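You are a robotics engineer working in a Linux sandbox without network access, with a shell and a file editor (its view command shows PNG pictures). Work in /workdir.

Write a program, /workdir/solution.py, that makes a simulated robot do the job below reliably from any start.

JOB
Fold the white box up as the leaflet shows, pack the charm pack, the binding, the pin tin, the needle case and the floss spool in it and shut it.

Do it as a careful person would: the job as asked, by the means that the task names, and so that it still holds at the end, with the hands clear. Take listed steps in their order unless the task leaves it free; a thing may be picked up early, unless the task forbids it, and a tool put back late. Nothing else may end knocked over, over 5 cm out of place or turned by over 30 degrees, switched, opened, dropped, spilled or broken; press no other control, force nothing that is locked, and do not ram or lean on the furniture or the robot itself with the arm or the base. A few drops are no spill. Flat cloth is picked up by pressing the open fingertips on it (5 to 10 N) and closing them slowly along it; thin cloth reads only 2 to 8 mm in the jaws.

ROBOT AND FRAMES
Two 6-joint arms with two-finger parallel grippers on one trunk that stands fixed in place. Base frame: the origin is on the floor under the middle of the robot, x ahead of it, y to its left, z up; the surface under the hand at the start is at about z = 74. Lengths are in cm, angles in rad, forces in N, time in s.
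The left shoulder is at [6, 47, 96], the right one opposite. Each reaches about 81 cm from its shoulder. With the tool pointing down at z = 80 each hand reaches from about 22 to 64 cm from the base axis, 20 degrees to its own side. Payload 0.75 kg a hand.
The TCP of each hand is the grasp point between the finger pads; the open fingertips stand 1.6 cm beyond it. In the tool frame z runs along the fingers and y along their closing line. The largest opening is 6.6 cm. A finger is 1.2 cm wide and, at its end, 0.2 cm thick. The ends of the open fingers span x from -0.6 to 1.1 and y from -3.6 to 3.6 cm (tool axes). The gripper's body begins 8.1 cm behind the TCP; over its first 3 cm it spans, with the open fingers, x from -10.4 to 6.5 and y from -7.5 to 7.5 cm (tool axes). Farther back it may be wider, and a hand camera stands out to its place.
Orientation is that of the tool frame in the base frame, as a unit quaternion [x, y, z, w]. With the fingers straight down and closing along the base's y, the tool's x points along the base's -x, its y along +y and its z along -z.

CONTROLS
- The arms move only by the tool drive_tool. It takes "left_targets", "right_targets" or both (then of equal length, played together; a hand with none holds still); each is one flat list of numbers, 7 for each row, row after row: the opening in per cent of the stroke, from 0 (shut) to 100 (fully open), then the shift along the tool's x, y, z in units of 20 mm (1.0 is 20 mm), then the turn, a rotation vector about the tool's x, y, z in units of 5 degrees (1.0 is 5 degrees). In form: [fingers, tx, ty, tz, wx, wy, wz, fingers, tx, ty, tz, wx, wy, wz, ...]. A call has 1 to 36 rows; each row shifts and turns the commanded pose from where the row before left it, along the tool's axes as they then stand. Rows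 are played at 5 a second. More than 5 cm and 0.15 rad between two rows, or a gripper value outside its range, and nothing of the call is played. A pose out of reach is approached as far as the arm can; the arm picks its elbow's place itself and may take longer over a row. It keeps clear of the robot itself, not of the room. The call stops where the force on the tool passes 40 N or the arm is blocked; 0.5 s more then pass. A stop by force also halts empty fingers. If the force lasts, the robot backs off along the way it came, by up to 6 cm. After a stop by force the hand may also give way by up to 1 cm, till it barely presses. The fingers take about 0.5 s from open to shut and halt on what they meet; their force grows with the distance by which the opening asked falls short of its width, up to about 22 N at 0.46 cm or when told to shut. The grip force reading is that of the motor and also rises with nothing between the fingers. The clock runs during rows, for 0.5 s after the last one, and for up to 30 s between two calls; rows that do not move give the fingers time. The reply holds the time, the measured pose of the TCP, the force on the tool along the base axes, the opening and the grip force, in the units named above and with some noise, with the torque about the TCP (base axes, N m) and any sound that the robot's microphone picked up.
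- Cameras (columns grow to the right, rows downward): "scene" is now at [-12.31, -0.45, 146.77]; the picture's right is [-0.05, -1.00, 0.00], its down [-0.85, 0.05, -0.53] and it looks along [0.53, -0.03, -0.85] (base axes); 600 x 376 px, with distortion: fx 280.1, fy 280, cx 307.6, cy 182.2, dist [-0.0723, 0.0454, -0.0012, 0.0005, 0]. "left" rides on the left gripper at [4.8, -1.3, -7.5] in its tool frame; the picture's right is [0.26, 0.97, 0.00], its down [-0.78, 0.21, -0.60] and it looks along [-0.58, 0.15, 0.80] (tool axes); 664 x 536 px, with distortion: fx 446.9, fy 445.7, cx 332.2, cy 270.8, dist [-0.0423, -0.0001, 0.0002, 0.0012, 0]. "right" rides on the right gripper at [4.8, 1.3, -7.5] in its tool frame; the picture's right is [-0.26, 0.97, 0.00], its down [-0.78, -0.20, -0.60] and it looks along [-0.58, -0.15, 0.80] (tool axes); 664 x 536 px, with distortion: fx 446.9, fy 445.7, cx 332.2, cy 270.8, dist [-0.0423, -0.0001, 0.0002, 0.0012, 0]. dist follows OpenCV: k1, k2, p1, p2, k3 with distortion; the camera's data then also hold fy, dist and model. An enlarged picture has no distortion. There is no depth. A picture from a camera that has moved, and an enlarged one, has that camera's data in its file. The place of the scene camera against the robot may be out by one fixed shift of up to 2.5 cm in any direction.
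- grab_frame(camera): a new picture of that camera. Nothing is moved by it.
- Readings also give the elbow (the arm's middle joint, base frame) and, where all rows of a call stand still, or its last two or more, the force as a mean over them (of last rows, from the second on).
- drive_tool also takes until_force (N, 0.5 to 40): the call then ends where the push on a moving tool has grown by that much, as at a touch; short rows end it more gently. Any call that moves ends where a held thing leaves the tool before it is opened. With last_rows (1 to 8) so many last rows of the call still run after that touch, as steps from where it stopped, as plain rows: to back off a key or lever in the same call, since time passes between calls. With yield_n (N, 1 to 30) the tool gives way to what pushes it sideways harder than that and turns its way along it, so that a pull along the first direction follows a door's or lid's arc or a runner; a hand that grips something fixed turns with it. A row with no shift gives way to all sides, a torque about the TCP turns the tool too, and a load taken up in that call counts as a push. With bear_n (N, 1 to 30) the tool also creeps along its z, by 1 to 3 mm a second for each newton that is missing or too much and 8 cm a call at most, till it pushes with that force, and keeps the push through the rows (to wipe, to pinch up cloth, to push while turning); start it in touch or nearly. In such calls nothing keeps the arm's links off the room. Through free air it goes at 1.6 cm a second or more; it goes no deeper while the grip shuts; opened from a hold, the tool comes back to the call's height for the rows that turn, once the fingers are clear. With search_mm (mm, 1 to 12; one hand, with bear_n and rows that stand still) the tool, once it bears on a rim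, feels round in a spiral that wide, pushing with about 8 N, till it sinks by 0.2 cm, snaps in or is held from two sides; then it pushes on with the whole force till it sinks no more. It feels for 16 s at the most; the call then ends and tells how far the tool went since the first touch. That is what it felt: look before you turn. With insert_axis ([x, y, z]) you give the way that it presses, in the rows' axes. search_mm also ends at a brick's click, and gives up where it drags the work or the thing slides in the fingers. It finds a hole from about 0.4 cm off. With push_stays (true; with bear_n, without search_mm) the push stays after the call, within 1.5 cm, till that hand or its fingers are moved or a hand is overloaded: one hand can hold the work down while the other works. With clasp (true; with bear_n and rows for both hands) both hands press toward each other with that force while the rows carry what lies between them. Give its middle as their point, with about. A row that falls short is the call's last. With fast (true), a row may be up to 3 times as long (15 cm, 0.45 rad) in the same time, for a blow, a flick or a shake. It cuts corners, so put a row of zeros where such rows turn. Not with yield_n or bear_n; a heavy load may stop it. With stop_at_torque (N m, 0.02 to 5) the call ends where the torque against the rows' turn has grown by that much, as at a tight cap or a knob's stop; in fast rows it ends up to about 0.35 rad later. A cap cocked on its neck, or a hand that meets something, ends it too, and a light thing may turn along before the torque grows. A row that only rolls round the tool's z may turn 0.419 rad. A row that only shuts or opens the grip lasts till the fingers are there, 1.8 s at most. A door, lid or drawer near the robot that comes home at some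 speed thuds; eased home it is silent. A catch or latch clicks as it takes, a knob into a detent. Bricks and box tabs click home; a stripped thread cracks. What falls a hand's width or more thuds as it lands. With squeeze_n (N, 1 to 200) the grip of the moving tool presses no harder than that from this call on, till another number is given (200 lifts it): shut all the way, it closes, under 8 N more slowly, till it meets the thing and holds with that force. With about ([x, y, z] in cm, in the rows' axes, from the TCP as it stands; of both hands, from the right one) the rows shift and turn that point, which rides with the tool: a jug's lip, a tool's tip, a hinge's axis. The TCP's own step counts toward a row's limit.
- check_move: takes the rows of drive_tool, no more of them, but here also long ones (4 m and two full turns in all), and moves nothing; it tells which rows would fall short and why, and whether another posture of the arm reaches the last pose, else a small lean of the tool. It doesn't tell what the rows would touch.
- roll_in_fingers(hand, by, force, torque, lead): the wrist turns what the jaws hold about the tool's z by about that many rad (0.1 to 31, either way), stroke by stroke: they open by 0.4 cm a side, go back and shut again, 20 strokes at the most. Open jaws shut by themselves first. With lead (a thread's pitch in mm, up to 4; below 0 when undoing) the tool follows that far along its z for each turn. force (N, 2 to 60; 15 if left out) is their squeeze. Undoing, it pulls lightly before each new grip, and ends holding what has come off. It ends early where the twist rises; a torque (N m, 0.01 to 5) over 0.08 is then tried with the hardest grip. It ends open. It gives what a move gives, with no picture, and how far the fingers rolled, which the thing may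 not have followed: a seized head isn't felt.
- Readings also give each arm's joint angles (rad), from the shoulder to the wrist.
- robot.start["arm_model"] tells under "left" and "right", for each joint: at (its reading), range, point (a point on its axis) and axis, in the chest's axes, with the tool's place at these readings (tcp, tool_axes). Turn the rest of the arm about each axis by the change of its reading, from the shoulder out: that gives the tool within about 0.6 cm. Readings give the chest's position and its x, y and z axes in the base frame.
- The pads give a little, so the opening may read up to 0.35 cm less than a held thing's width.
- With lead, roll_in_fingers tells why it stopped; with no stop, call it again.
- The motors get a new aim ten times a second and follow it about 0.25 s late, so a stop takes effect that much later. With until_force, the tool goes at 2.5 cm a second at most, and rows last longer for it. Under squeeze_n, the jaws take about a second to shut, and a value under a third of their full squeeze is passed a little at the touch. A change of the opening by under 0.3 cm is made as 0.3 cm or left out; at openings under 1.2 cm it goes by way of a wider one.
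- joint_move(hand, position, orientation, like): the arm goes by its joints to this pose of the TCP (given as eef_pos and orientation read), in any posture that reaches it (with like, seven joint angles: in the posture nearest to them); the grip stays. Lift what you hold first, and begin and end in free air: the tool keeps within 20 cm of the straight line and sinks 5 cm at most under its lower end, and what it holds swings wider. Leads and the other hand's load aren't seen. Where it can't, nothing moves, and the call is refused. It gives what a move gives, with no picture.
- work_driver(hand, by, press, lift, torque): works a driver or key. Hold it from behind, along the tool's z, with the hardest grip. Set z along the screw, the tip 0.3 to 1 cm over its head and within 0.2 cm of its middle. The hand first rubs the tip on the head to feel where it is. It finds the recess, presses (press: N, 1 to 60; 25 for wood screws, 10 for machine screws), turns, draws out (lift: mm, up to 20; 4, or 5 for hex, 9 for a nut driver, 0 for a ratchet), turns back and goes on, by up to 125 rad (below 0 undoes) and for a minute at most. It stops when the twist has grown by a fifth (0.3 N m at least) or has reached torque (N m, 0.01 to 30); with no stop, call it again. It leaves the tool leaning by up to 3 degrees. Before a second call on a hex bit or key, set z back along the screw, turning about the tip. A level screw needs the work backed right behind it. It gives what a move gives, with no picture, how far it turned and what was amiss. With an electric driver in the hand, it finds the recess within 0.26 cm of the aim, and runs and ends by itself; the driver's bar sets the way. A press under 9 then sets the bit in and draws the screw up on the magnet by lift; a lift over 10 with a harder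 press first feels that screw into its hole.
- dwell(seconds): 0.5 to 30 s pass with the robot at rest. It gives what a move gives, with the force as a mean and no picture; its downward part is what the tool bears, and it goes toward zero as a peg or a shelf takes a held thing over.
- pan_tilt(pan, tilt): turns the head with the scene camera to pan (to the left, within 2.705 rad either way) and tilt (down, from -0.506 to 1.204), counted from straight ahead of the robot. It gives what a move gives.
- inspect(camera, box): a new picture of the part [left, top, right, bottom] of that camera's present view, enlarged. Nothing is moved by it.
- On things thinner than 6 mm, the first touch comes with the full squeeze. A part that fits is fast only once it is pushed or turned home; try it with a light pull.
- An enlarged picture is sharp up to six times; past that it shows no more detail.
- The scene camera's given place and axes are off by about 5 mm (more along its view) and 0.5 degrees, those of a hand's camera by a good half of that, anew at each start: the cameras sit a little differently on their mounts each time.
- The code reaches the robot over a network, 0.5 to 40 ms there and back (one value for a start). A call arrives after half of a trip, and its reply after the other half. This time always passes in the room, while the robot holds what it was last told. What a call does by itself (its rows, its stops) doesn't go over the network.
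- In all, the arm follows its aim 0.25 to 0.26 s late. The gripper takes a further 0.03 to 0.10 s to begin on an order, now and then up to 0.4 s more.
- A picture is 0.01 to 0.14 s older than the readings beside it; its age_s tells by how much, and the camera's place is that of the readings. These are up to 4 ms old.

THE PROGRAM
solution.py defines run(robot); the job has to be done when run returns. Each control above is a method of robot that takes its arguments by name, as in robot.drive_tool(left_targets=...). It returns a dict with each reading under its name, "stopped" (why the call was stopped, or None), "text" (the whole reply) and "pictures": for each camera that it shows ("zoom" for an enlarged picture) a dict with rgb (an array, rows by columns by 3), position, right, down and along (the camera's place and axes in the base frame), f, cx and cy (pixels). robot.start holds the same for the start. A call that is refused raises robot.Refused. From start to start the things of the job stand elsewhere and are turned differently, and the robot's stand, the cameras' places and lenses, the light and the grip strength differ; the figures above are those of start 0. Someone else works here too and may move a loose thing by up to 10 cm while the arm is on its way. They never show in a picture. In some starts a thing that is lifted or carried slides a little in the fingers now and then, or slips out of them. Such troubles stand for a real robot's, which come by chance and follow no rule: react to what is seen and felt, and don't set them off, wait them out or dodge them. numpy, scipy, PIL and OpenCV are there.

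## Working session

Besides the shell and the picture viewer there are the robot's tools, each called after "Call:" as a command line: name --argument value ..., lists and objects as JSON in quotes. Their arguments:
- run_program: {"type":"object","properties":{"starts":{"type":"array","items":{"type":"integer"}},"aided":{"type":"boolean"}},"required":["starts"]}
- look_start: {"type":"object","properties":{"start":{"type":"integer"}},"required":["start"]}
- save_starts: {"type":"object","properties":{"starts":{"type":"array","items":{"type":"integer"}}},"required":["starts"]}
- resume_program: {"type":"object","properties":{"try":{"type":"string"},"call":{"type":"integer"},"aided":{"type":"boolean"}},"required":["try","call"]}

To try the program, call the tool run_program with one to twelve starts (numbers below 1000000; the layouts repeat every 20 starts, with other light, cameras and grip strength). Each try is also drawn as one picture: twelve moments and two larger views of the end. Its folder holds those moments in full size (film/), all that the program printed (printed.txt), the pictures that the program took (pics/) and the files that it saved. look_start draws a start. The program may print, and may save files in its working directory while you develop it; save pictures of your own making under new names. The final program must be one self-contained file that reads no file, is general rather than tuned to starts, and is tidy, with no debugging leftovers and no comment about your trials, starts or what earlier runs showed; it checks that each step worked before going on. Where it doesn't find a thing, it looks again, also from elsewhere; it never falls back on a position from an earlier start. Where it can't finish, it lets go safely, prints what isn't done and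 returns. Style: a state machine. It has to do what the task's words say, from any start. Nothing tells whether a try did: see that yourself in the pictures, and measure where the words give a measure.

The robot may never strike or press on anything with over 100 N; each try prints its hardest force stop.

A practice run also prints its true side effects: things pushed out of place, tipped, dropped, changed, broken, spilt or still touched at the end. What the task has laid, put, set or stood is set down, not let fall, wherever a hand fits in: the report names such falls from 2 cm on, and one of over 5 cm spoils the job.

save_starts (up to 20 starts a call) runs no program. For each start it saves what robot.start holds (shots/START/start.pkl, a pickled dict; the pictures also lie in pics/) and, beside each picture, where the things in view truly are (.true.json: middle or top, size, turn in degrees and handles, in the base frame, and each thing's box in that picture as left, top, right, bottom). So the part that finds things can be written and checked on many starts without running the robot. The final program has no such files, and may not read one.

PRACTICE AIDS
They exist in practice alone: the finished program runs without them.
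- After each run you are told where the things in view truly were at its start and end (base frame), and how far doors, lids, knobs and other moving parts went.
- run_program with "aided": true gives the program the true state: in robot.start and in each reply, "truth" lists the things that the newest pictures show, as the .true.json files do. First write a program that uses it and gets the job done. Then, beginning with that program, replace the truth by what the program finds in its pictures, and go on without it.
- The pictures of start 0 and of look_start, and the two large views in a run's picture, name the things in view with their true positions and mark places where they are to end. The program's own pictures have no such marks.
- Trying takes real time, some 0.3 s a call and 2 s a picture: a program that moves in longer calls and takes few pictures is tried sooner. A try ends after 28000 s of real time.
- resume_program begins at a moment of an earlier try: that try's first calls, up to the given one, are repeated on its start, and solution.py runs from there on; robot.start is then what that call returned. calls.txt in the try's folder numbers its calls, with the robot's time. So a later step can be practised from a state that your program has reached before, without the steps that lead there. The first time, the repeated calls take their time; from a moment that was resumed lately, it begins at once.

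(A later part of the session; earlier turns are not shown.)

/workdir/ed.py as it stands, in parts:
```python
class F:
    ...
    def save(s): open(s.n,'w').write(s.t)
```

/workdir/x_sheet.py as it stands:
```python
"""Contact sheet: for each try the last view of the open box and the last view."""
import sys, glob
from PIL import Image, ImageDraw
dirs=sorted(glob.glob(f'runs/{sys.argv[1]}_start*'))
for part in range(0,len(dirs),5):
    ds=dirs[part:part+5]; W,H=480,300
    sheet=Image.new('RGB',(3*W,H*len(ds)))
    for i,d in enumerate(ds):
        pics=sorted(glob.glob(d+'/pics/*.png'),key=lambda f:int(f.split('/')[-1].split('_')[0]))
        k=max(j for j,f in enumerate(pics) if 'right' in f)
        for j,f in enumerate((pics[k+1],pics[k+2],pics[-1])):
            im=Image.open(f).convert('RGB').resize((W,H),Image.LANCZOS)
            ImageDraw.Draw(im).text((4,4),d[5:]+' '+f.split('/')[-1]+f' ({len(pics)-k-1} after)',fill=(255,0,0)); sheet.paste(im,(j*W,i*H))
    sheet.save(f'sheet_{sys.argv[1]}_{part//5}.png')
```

```bash
cd /workdir && python3 x_sheet.py 108; md5sum solution.py runs/107_start500/solution.py runs/108_start519/solution.py; for d in runs/107_start* runs/108_start*; do echo $d right-camera pictures: $(ls $d/pics | grep -c "right.png") all: $(ls $d/pics | grep -c png); done; grep -niE "start [0-9]|trial|debug|truth|earlier run|TODO" solution.py; grep -n "print(" solution.py
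```

```text
70690a076bad118afab14d4e4b9e132e  solution.py
70690a076bad118afab14d4e4b9e132e  runs/107_start500/solution.py
70690a076bad118afab14d4e4b9e132e  runs/108_start519/solution.py
runs/107_start500 right-camera pictures: 11 all: 69
runs/107_start501 right-camera pictures: 11 all: 66
runs/107_start502 right-camera pictures: 11 all: 66
runs/107_start503 right-camera pictures: 11 all: 68
runs/107_start504 right-camera pictures: 11 all: 67
runs/107_start505 right-camera pictures: 12 all: 70
runs/107_start506 right-camera pictures: 11 all: 66
runs/107_start507 right-camera pictures: 11 all: 66
runs/107_start508 right-camera pictures: 11 all: 67
runs/107_start509 right-camera pictures: 13 all: 79
runs/108_start510 right-camera pictures: 11 all: 68
runs/108_start511 right-camera pictures: 12 all: 71
runs/108_start512 right-camera pictures: 11 all: 69
runs/108_start513 right-camera pictures: 12 all: 72
runs/108_start514 right-camera pictures: 11 all: 68
runs/108_start515 right-camera pictures: 11 all: 71
runs/108_start516 right-camera pictures: 11 all: 66
runs/108_start517 right-camera pictures: 11 all: 66
runs/108_start518 right-camera pictures: 11 all: 68
runs/108_start519 right-camera pictures: 12 all: 73
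1626:            print('The box is folded, packed and shut.')
1629:            print(f'Stopped: {trouble}. Not done: {left_over}.')
```

View /workdir/sheet_108_0.png

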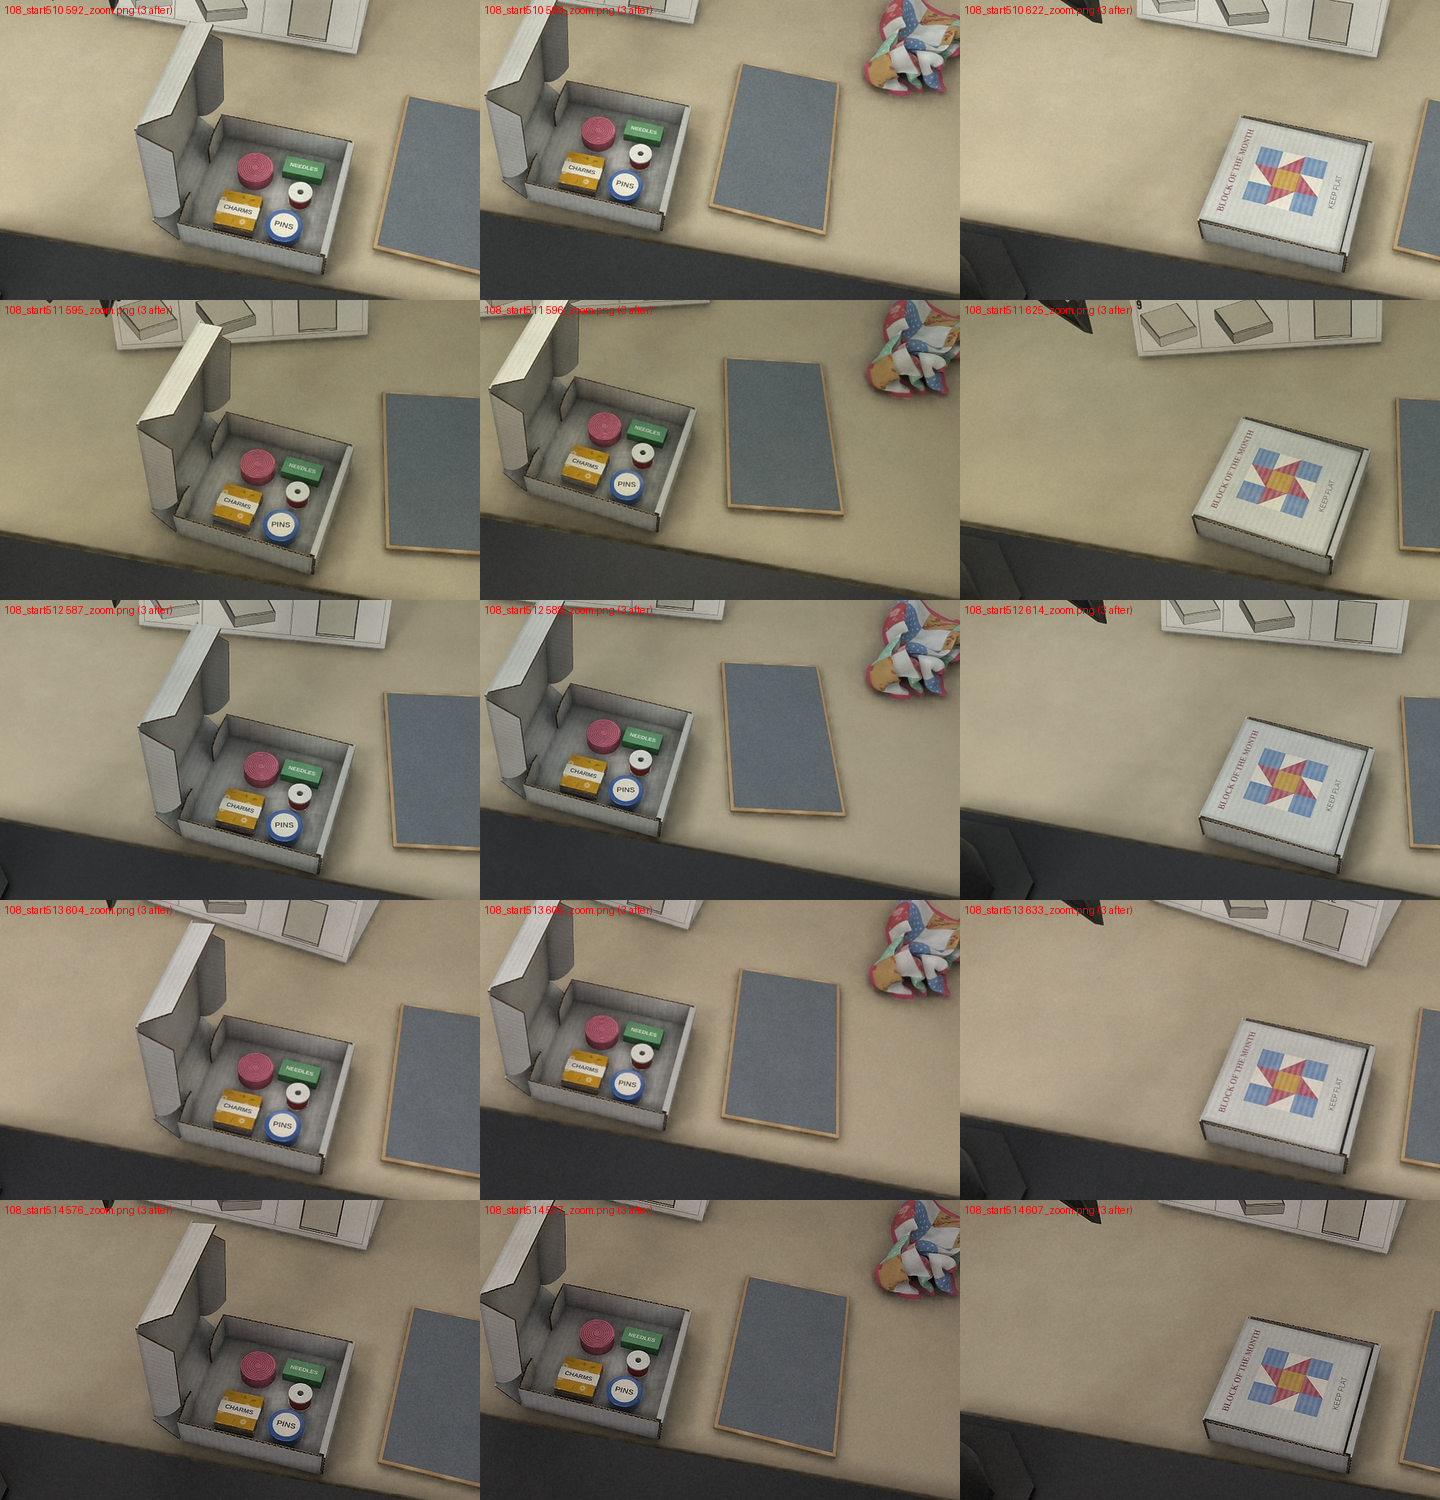

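View /workdir/sheet_108_1.png

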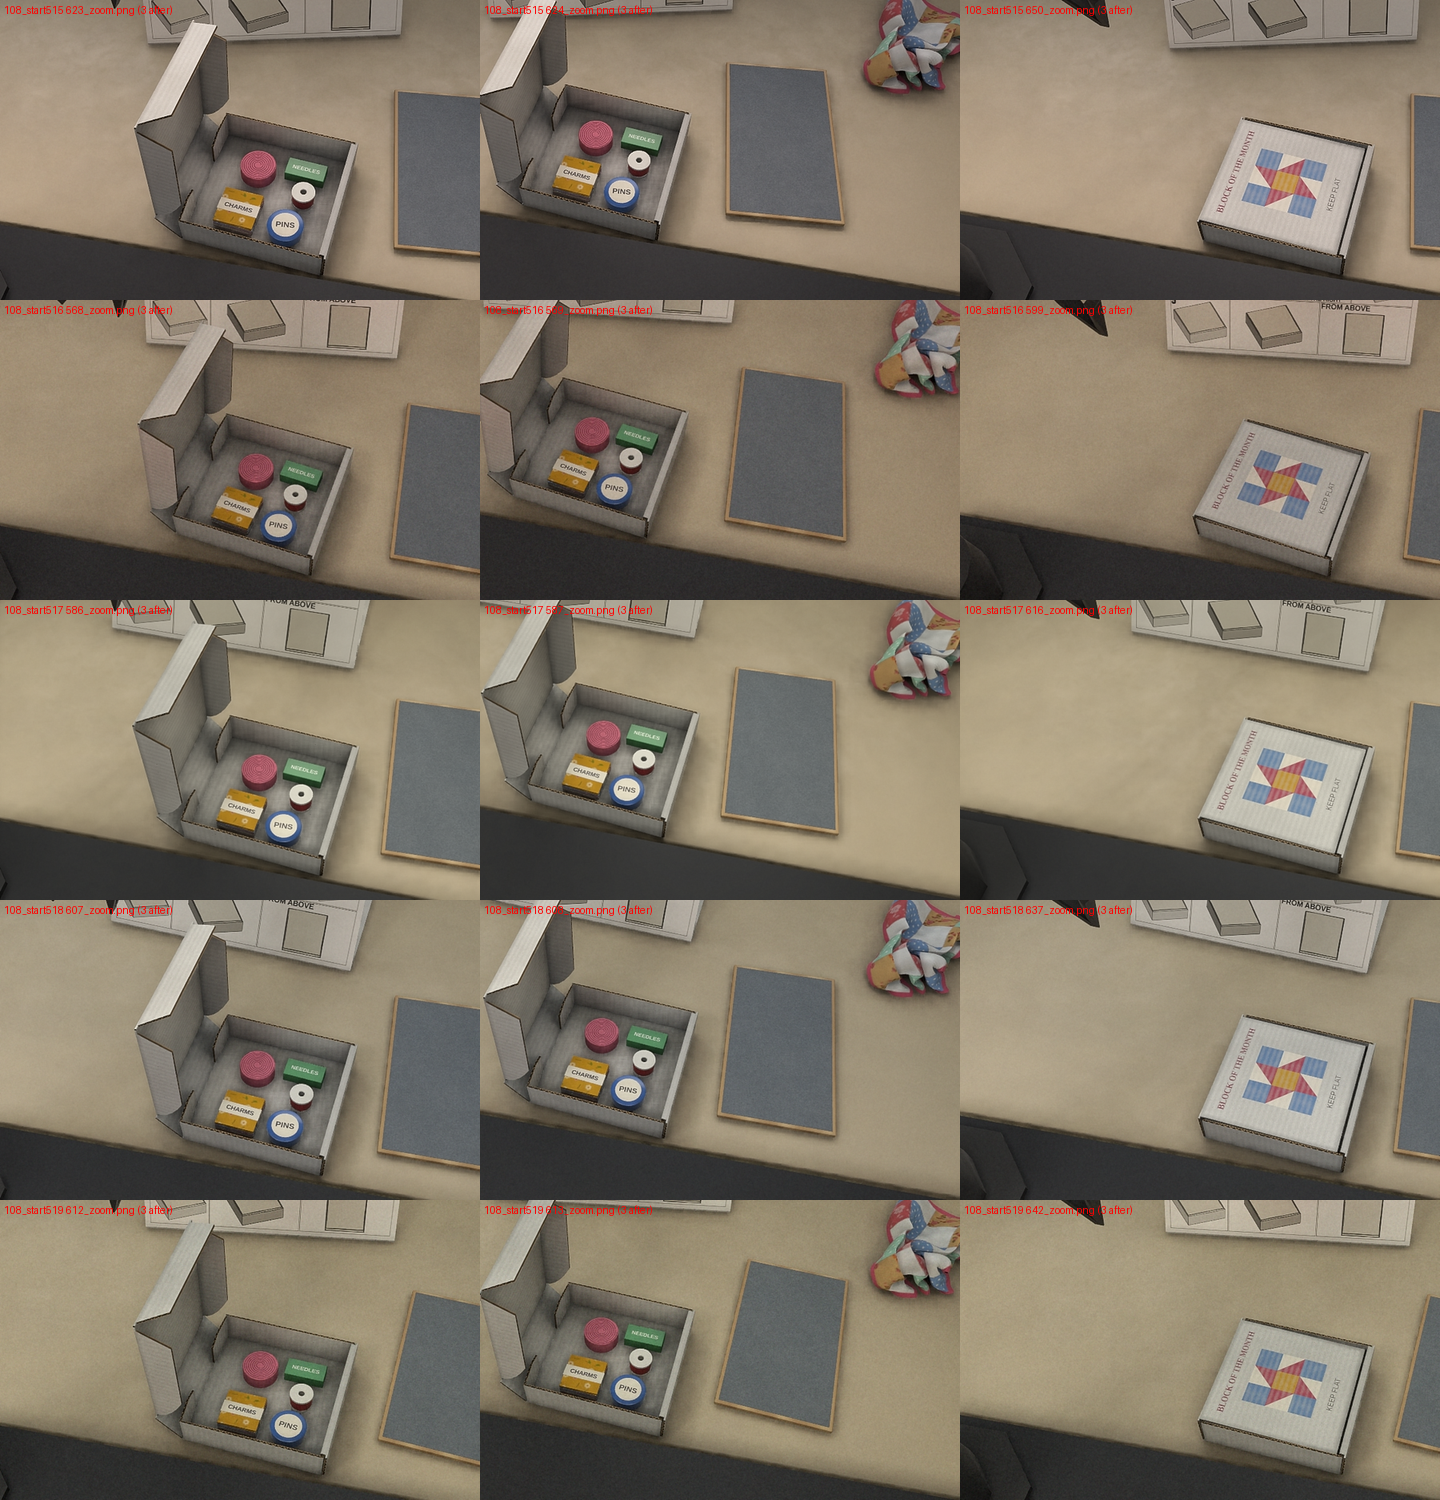

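```bash
cd /workdir && cat > x_extra.py <<'EOF'
import glob
from PIL import Image, ImageDraw
ds=['107_start505','107_start509','108_start511','108_start513','108_start519']
W,H=270,218
sheet=Image.new('RGB',(7*W,H*len(ds)))
for i,d in enumerate(ds):
    pics=sorted(glob.glob(f'runs/{d}/pics/*.png'),key=lambda f:int(f.split('/')[-1].split('_')[0]))
    rs=[f for f in pics if f.endswith('right.png')][6:]
    print(d,[f.split('/')[-1][:-4] for f in pics[pics.index(rs[0])-2:]])
    for j,f in enumerate(rs):
        im=Image.open(f).convert('RGB').resize((W,H),Image.LANCZOS)
        ImageDraw.Draw(im).text((4,4),d[4:]+' '+f.split('/')[-1],fill=(255,255,0)); sheet.paste(im,(j*W,i*H))
sheet.save('sheet_extra.png')
EOF
python3 x_extra.py
```

```text
107_start505 ['477_zoom', '478_zoom', '480_right', '495_zoom', '496_zoom', '498_right', '505_zoom', '506_zoom', '508_right', '522_zoom', '523_zoom', '526_right', '540_zoom', '541_zoom', '543_right', '557_zoom', '558_zoom', '560_right', '575_zoom', '576_zoom', '604_zoom']
107_start509 ['545_zoom', '546_zoom', '548_right', '557_zoom', '558_zoom', '560_right', '578_zoom', '579_zoom', '581_right', '597_zoom', '598_zoom', '600_right', '608_zoom', '609_zoom', '611_right', '625_zoom', '626_zoom', '628_right', '641_zoom', '642_zoom', '644_right', '659_zoom', '660_zoom', '686_zoom']
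108_start511 ['501_zoom', '502_zoom', '504_right', '510_zoom', '511_zoom', '513_right', '528_zoom', '529_zoom', '531_right', '545_zoom', '546_zoom', '548_right', '563_zoom', '564_zoom', '566_right', '578_zoom', '579_zoom', '581_right', '595_zoom', '596_zoom', '625_zoom']
108_start513 ['510_zoom', '511_zoom', '513_right', '527_zoom', '528_zoom', '530_right', '544_zoom', '545_zoom', '547_right', '555_zoom', '556_zoom', '558_right', '571_zoom', '572_zoom', '574_right', '586_zoom', '587_zoom', '589_right', '604_zoom', '605_zoom', '633_zoom']
108_start519 ['524_zoom', '525_zoom', '527_right', '542_zoom', '543_zoom', '545_right', '552_zoom', '553_zoom', '555_right', '566_zoom', '567_zoom', '569_right', '581_zoom', '582_zoom', '584_right', '598_zoom', '599_zoom', '601_right', '612_zoom', '613_zoom', '642_zoom']
```

View /workdir/sheet_extra.png

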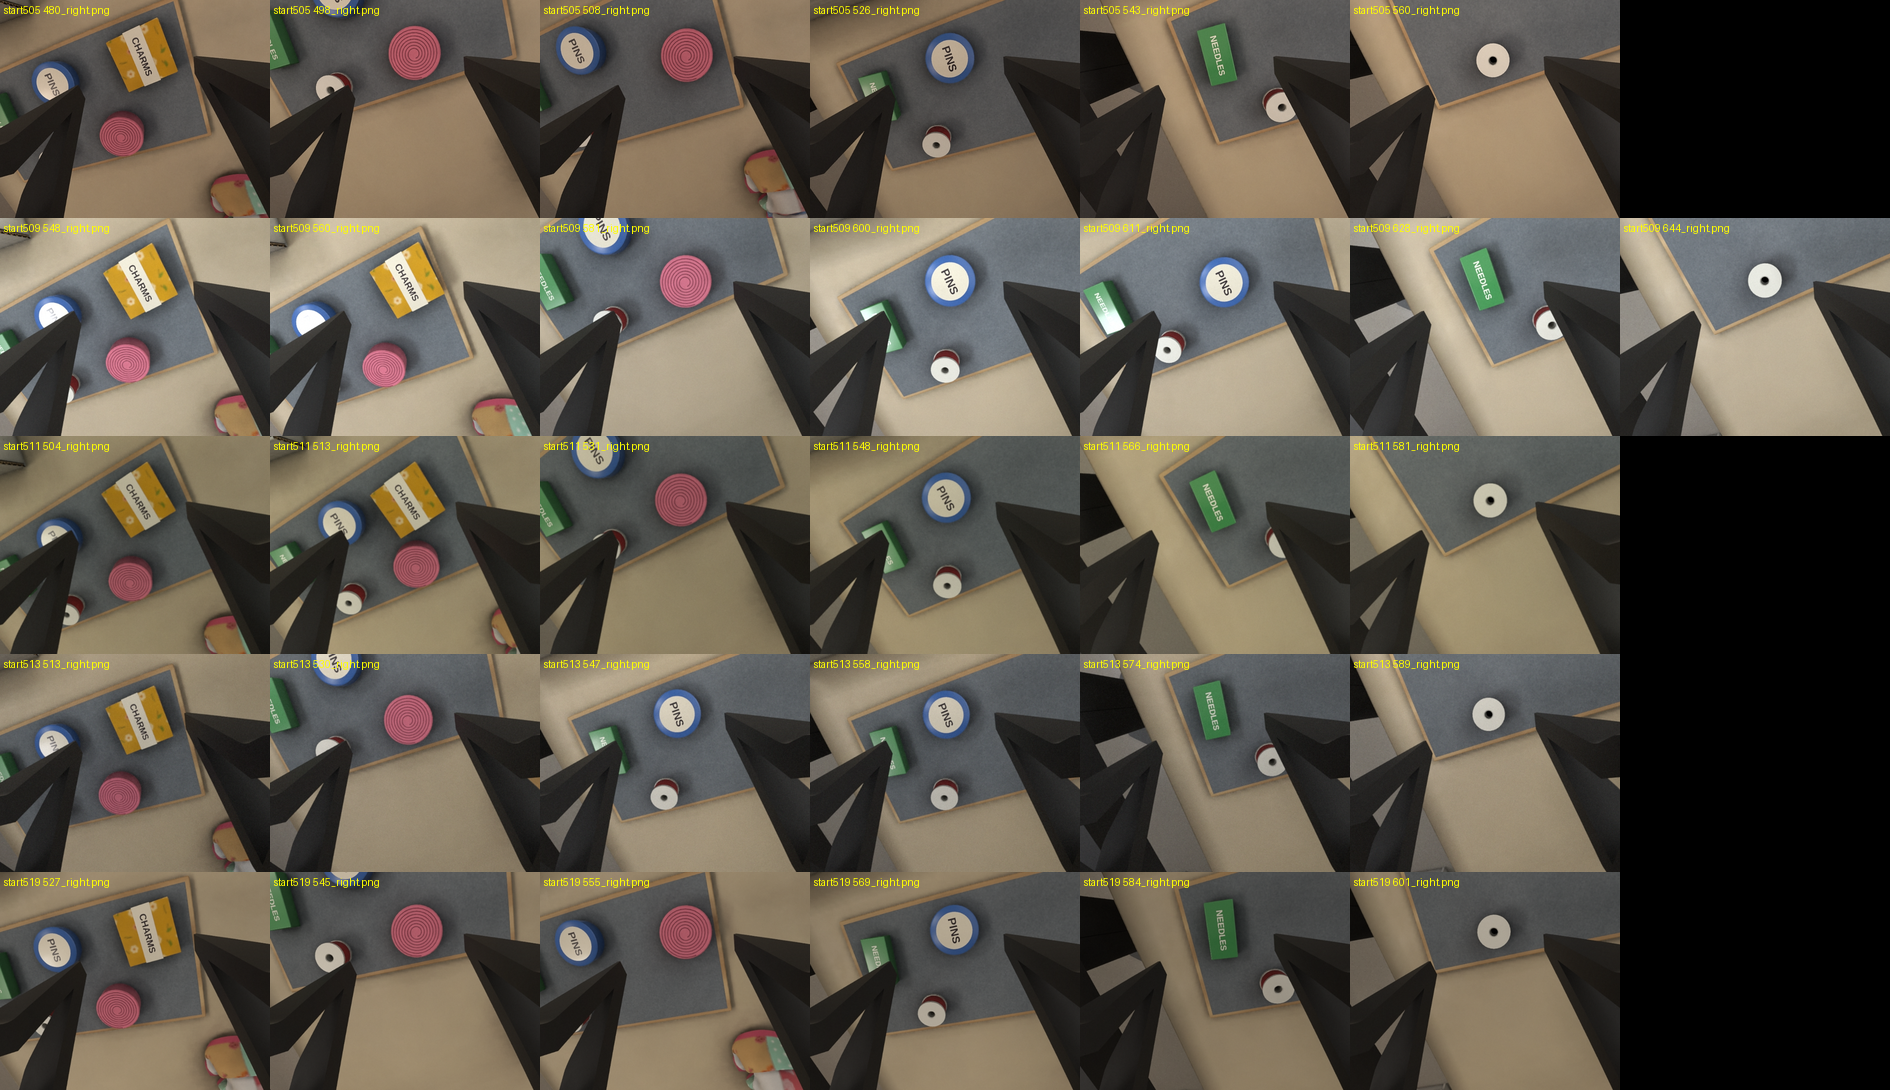

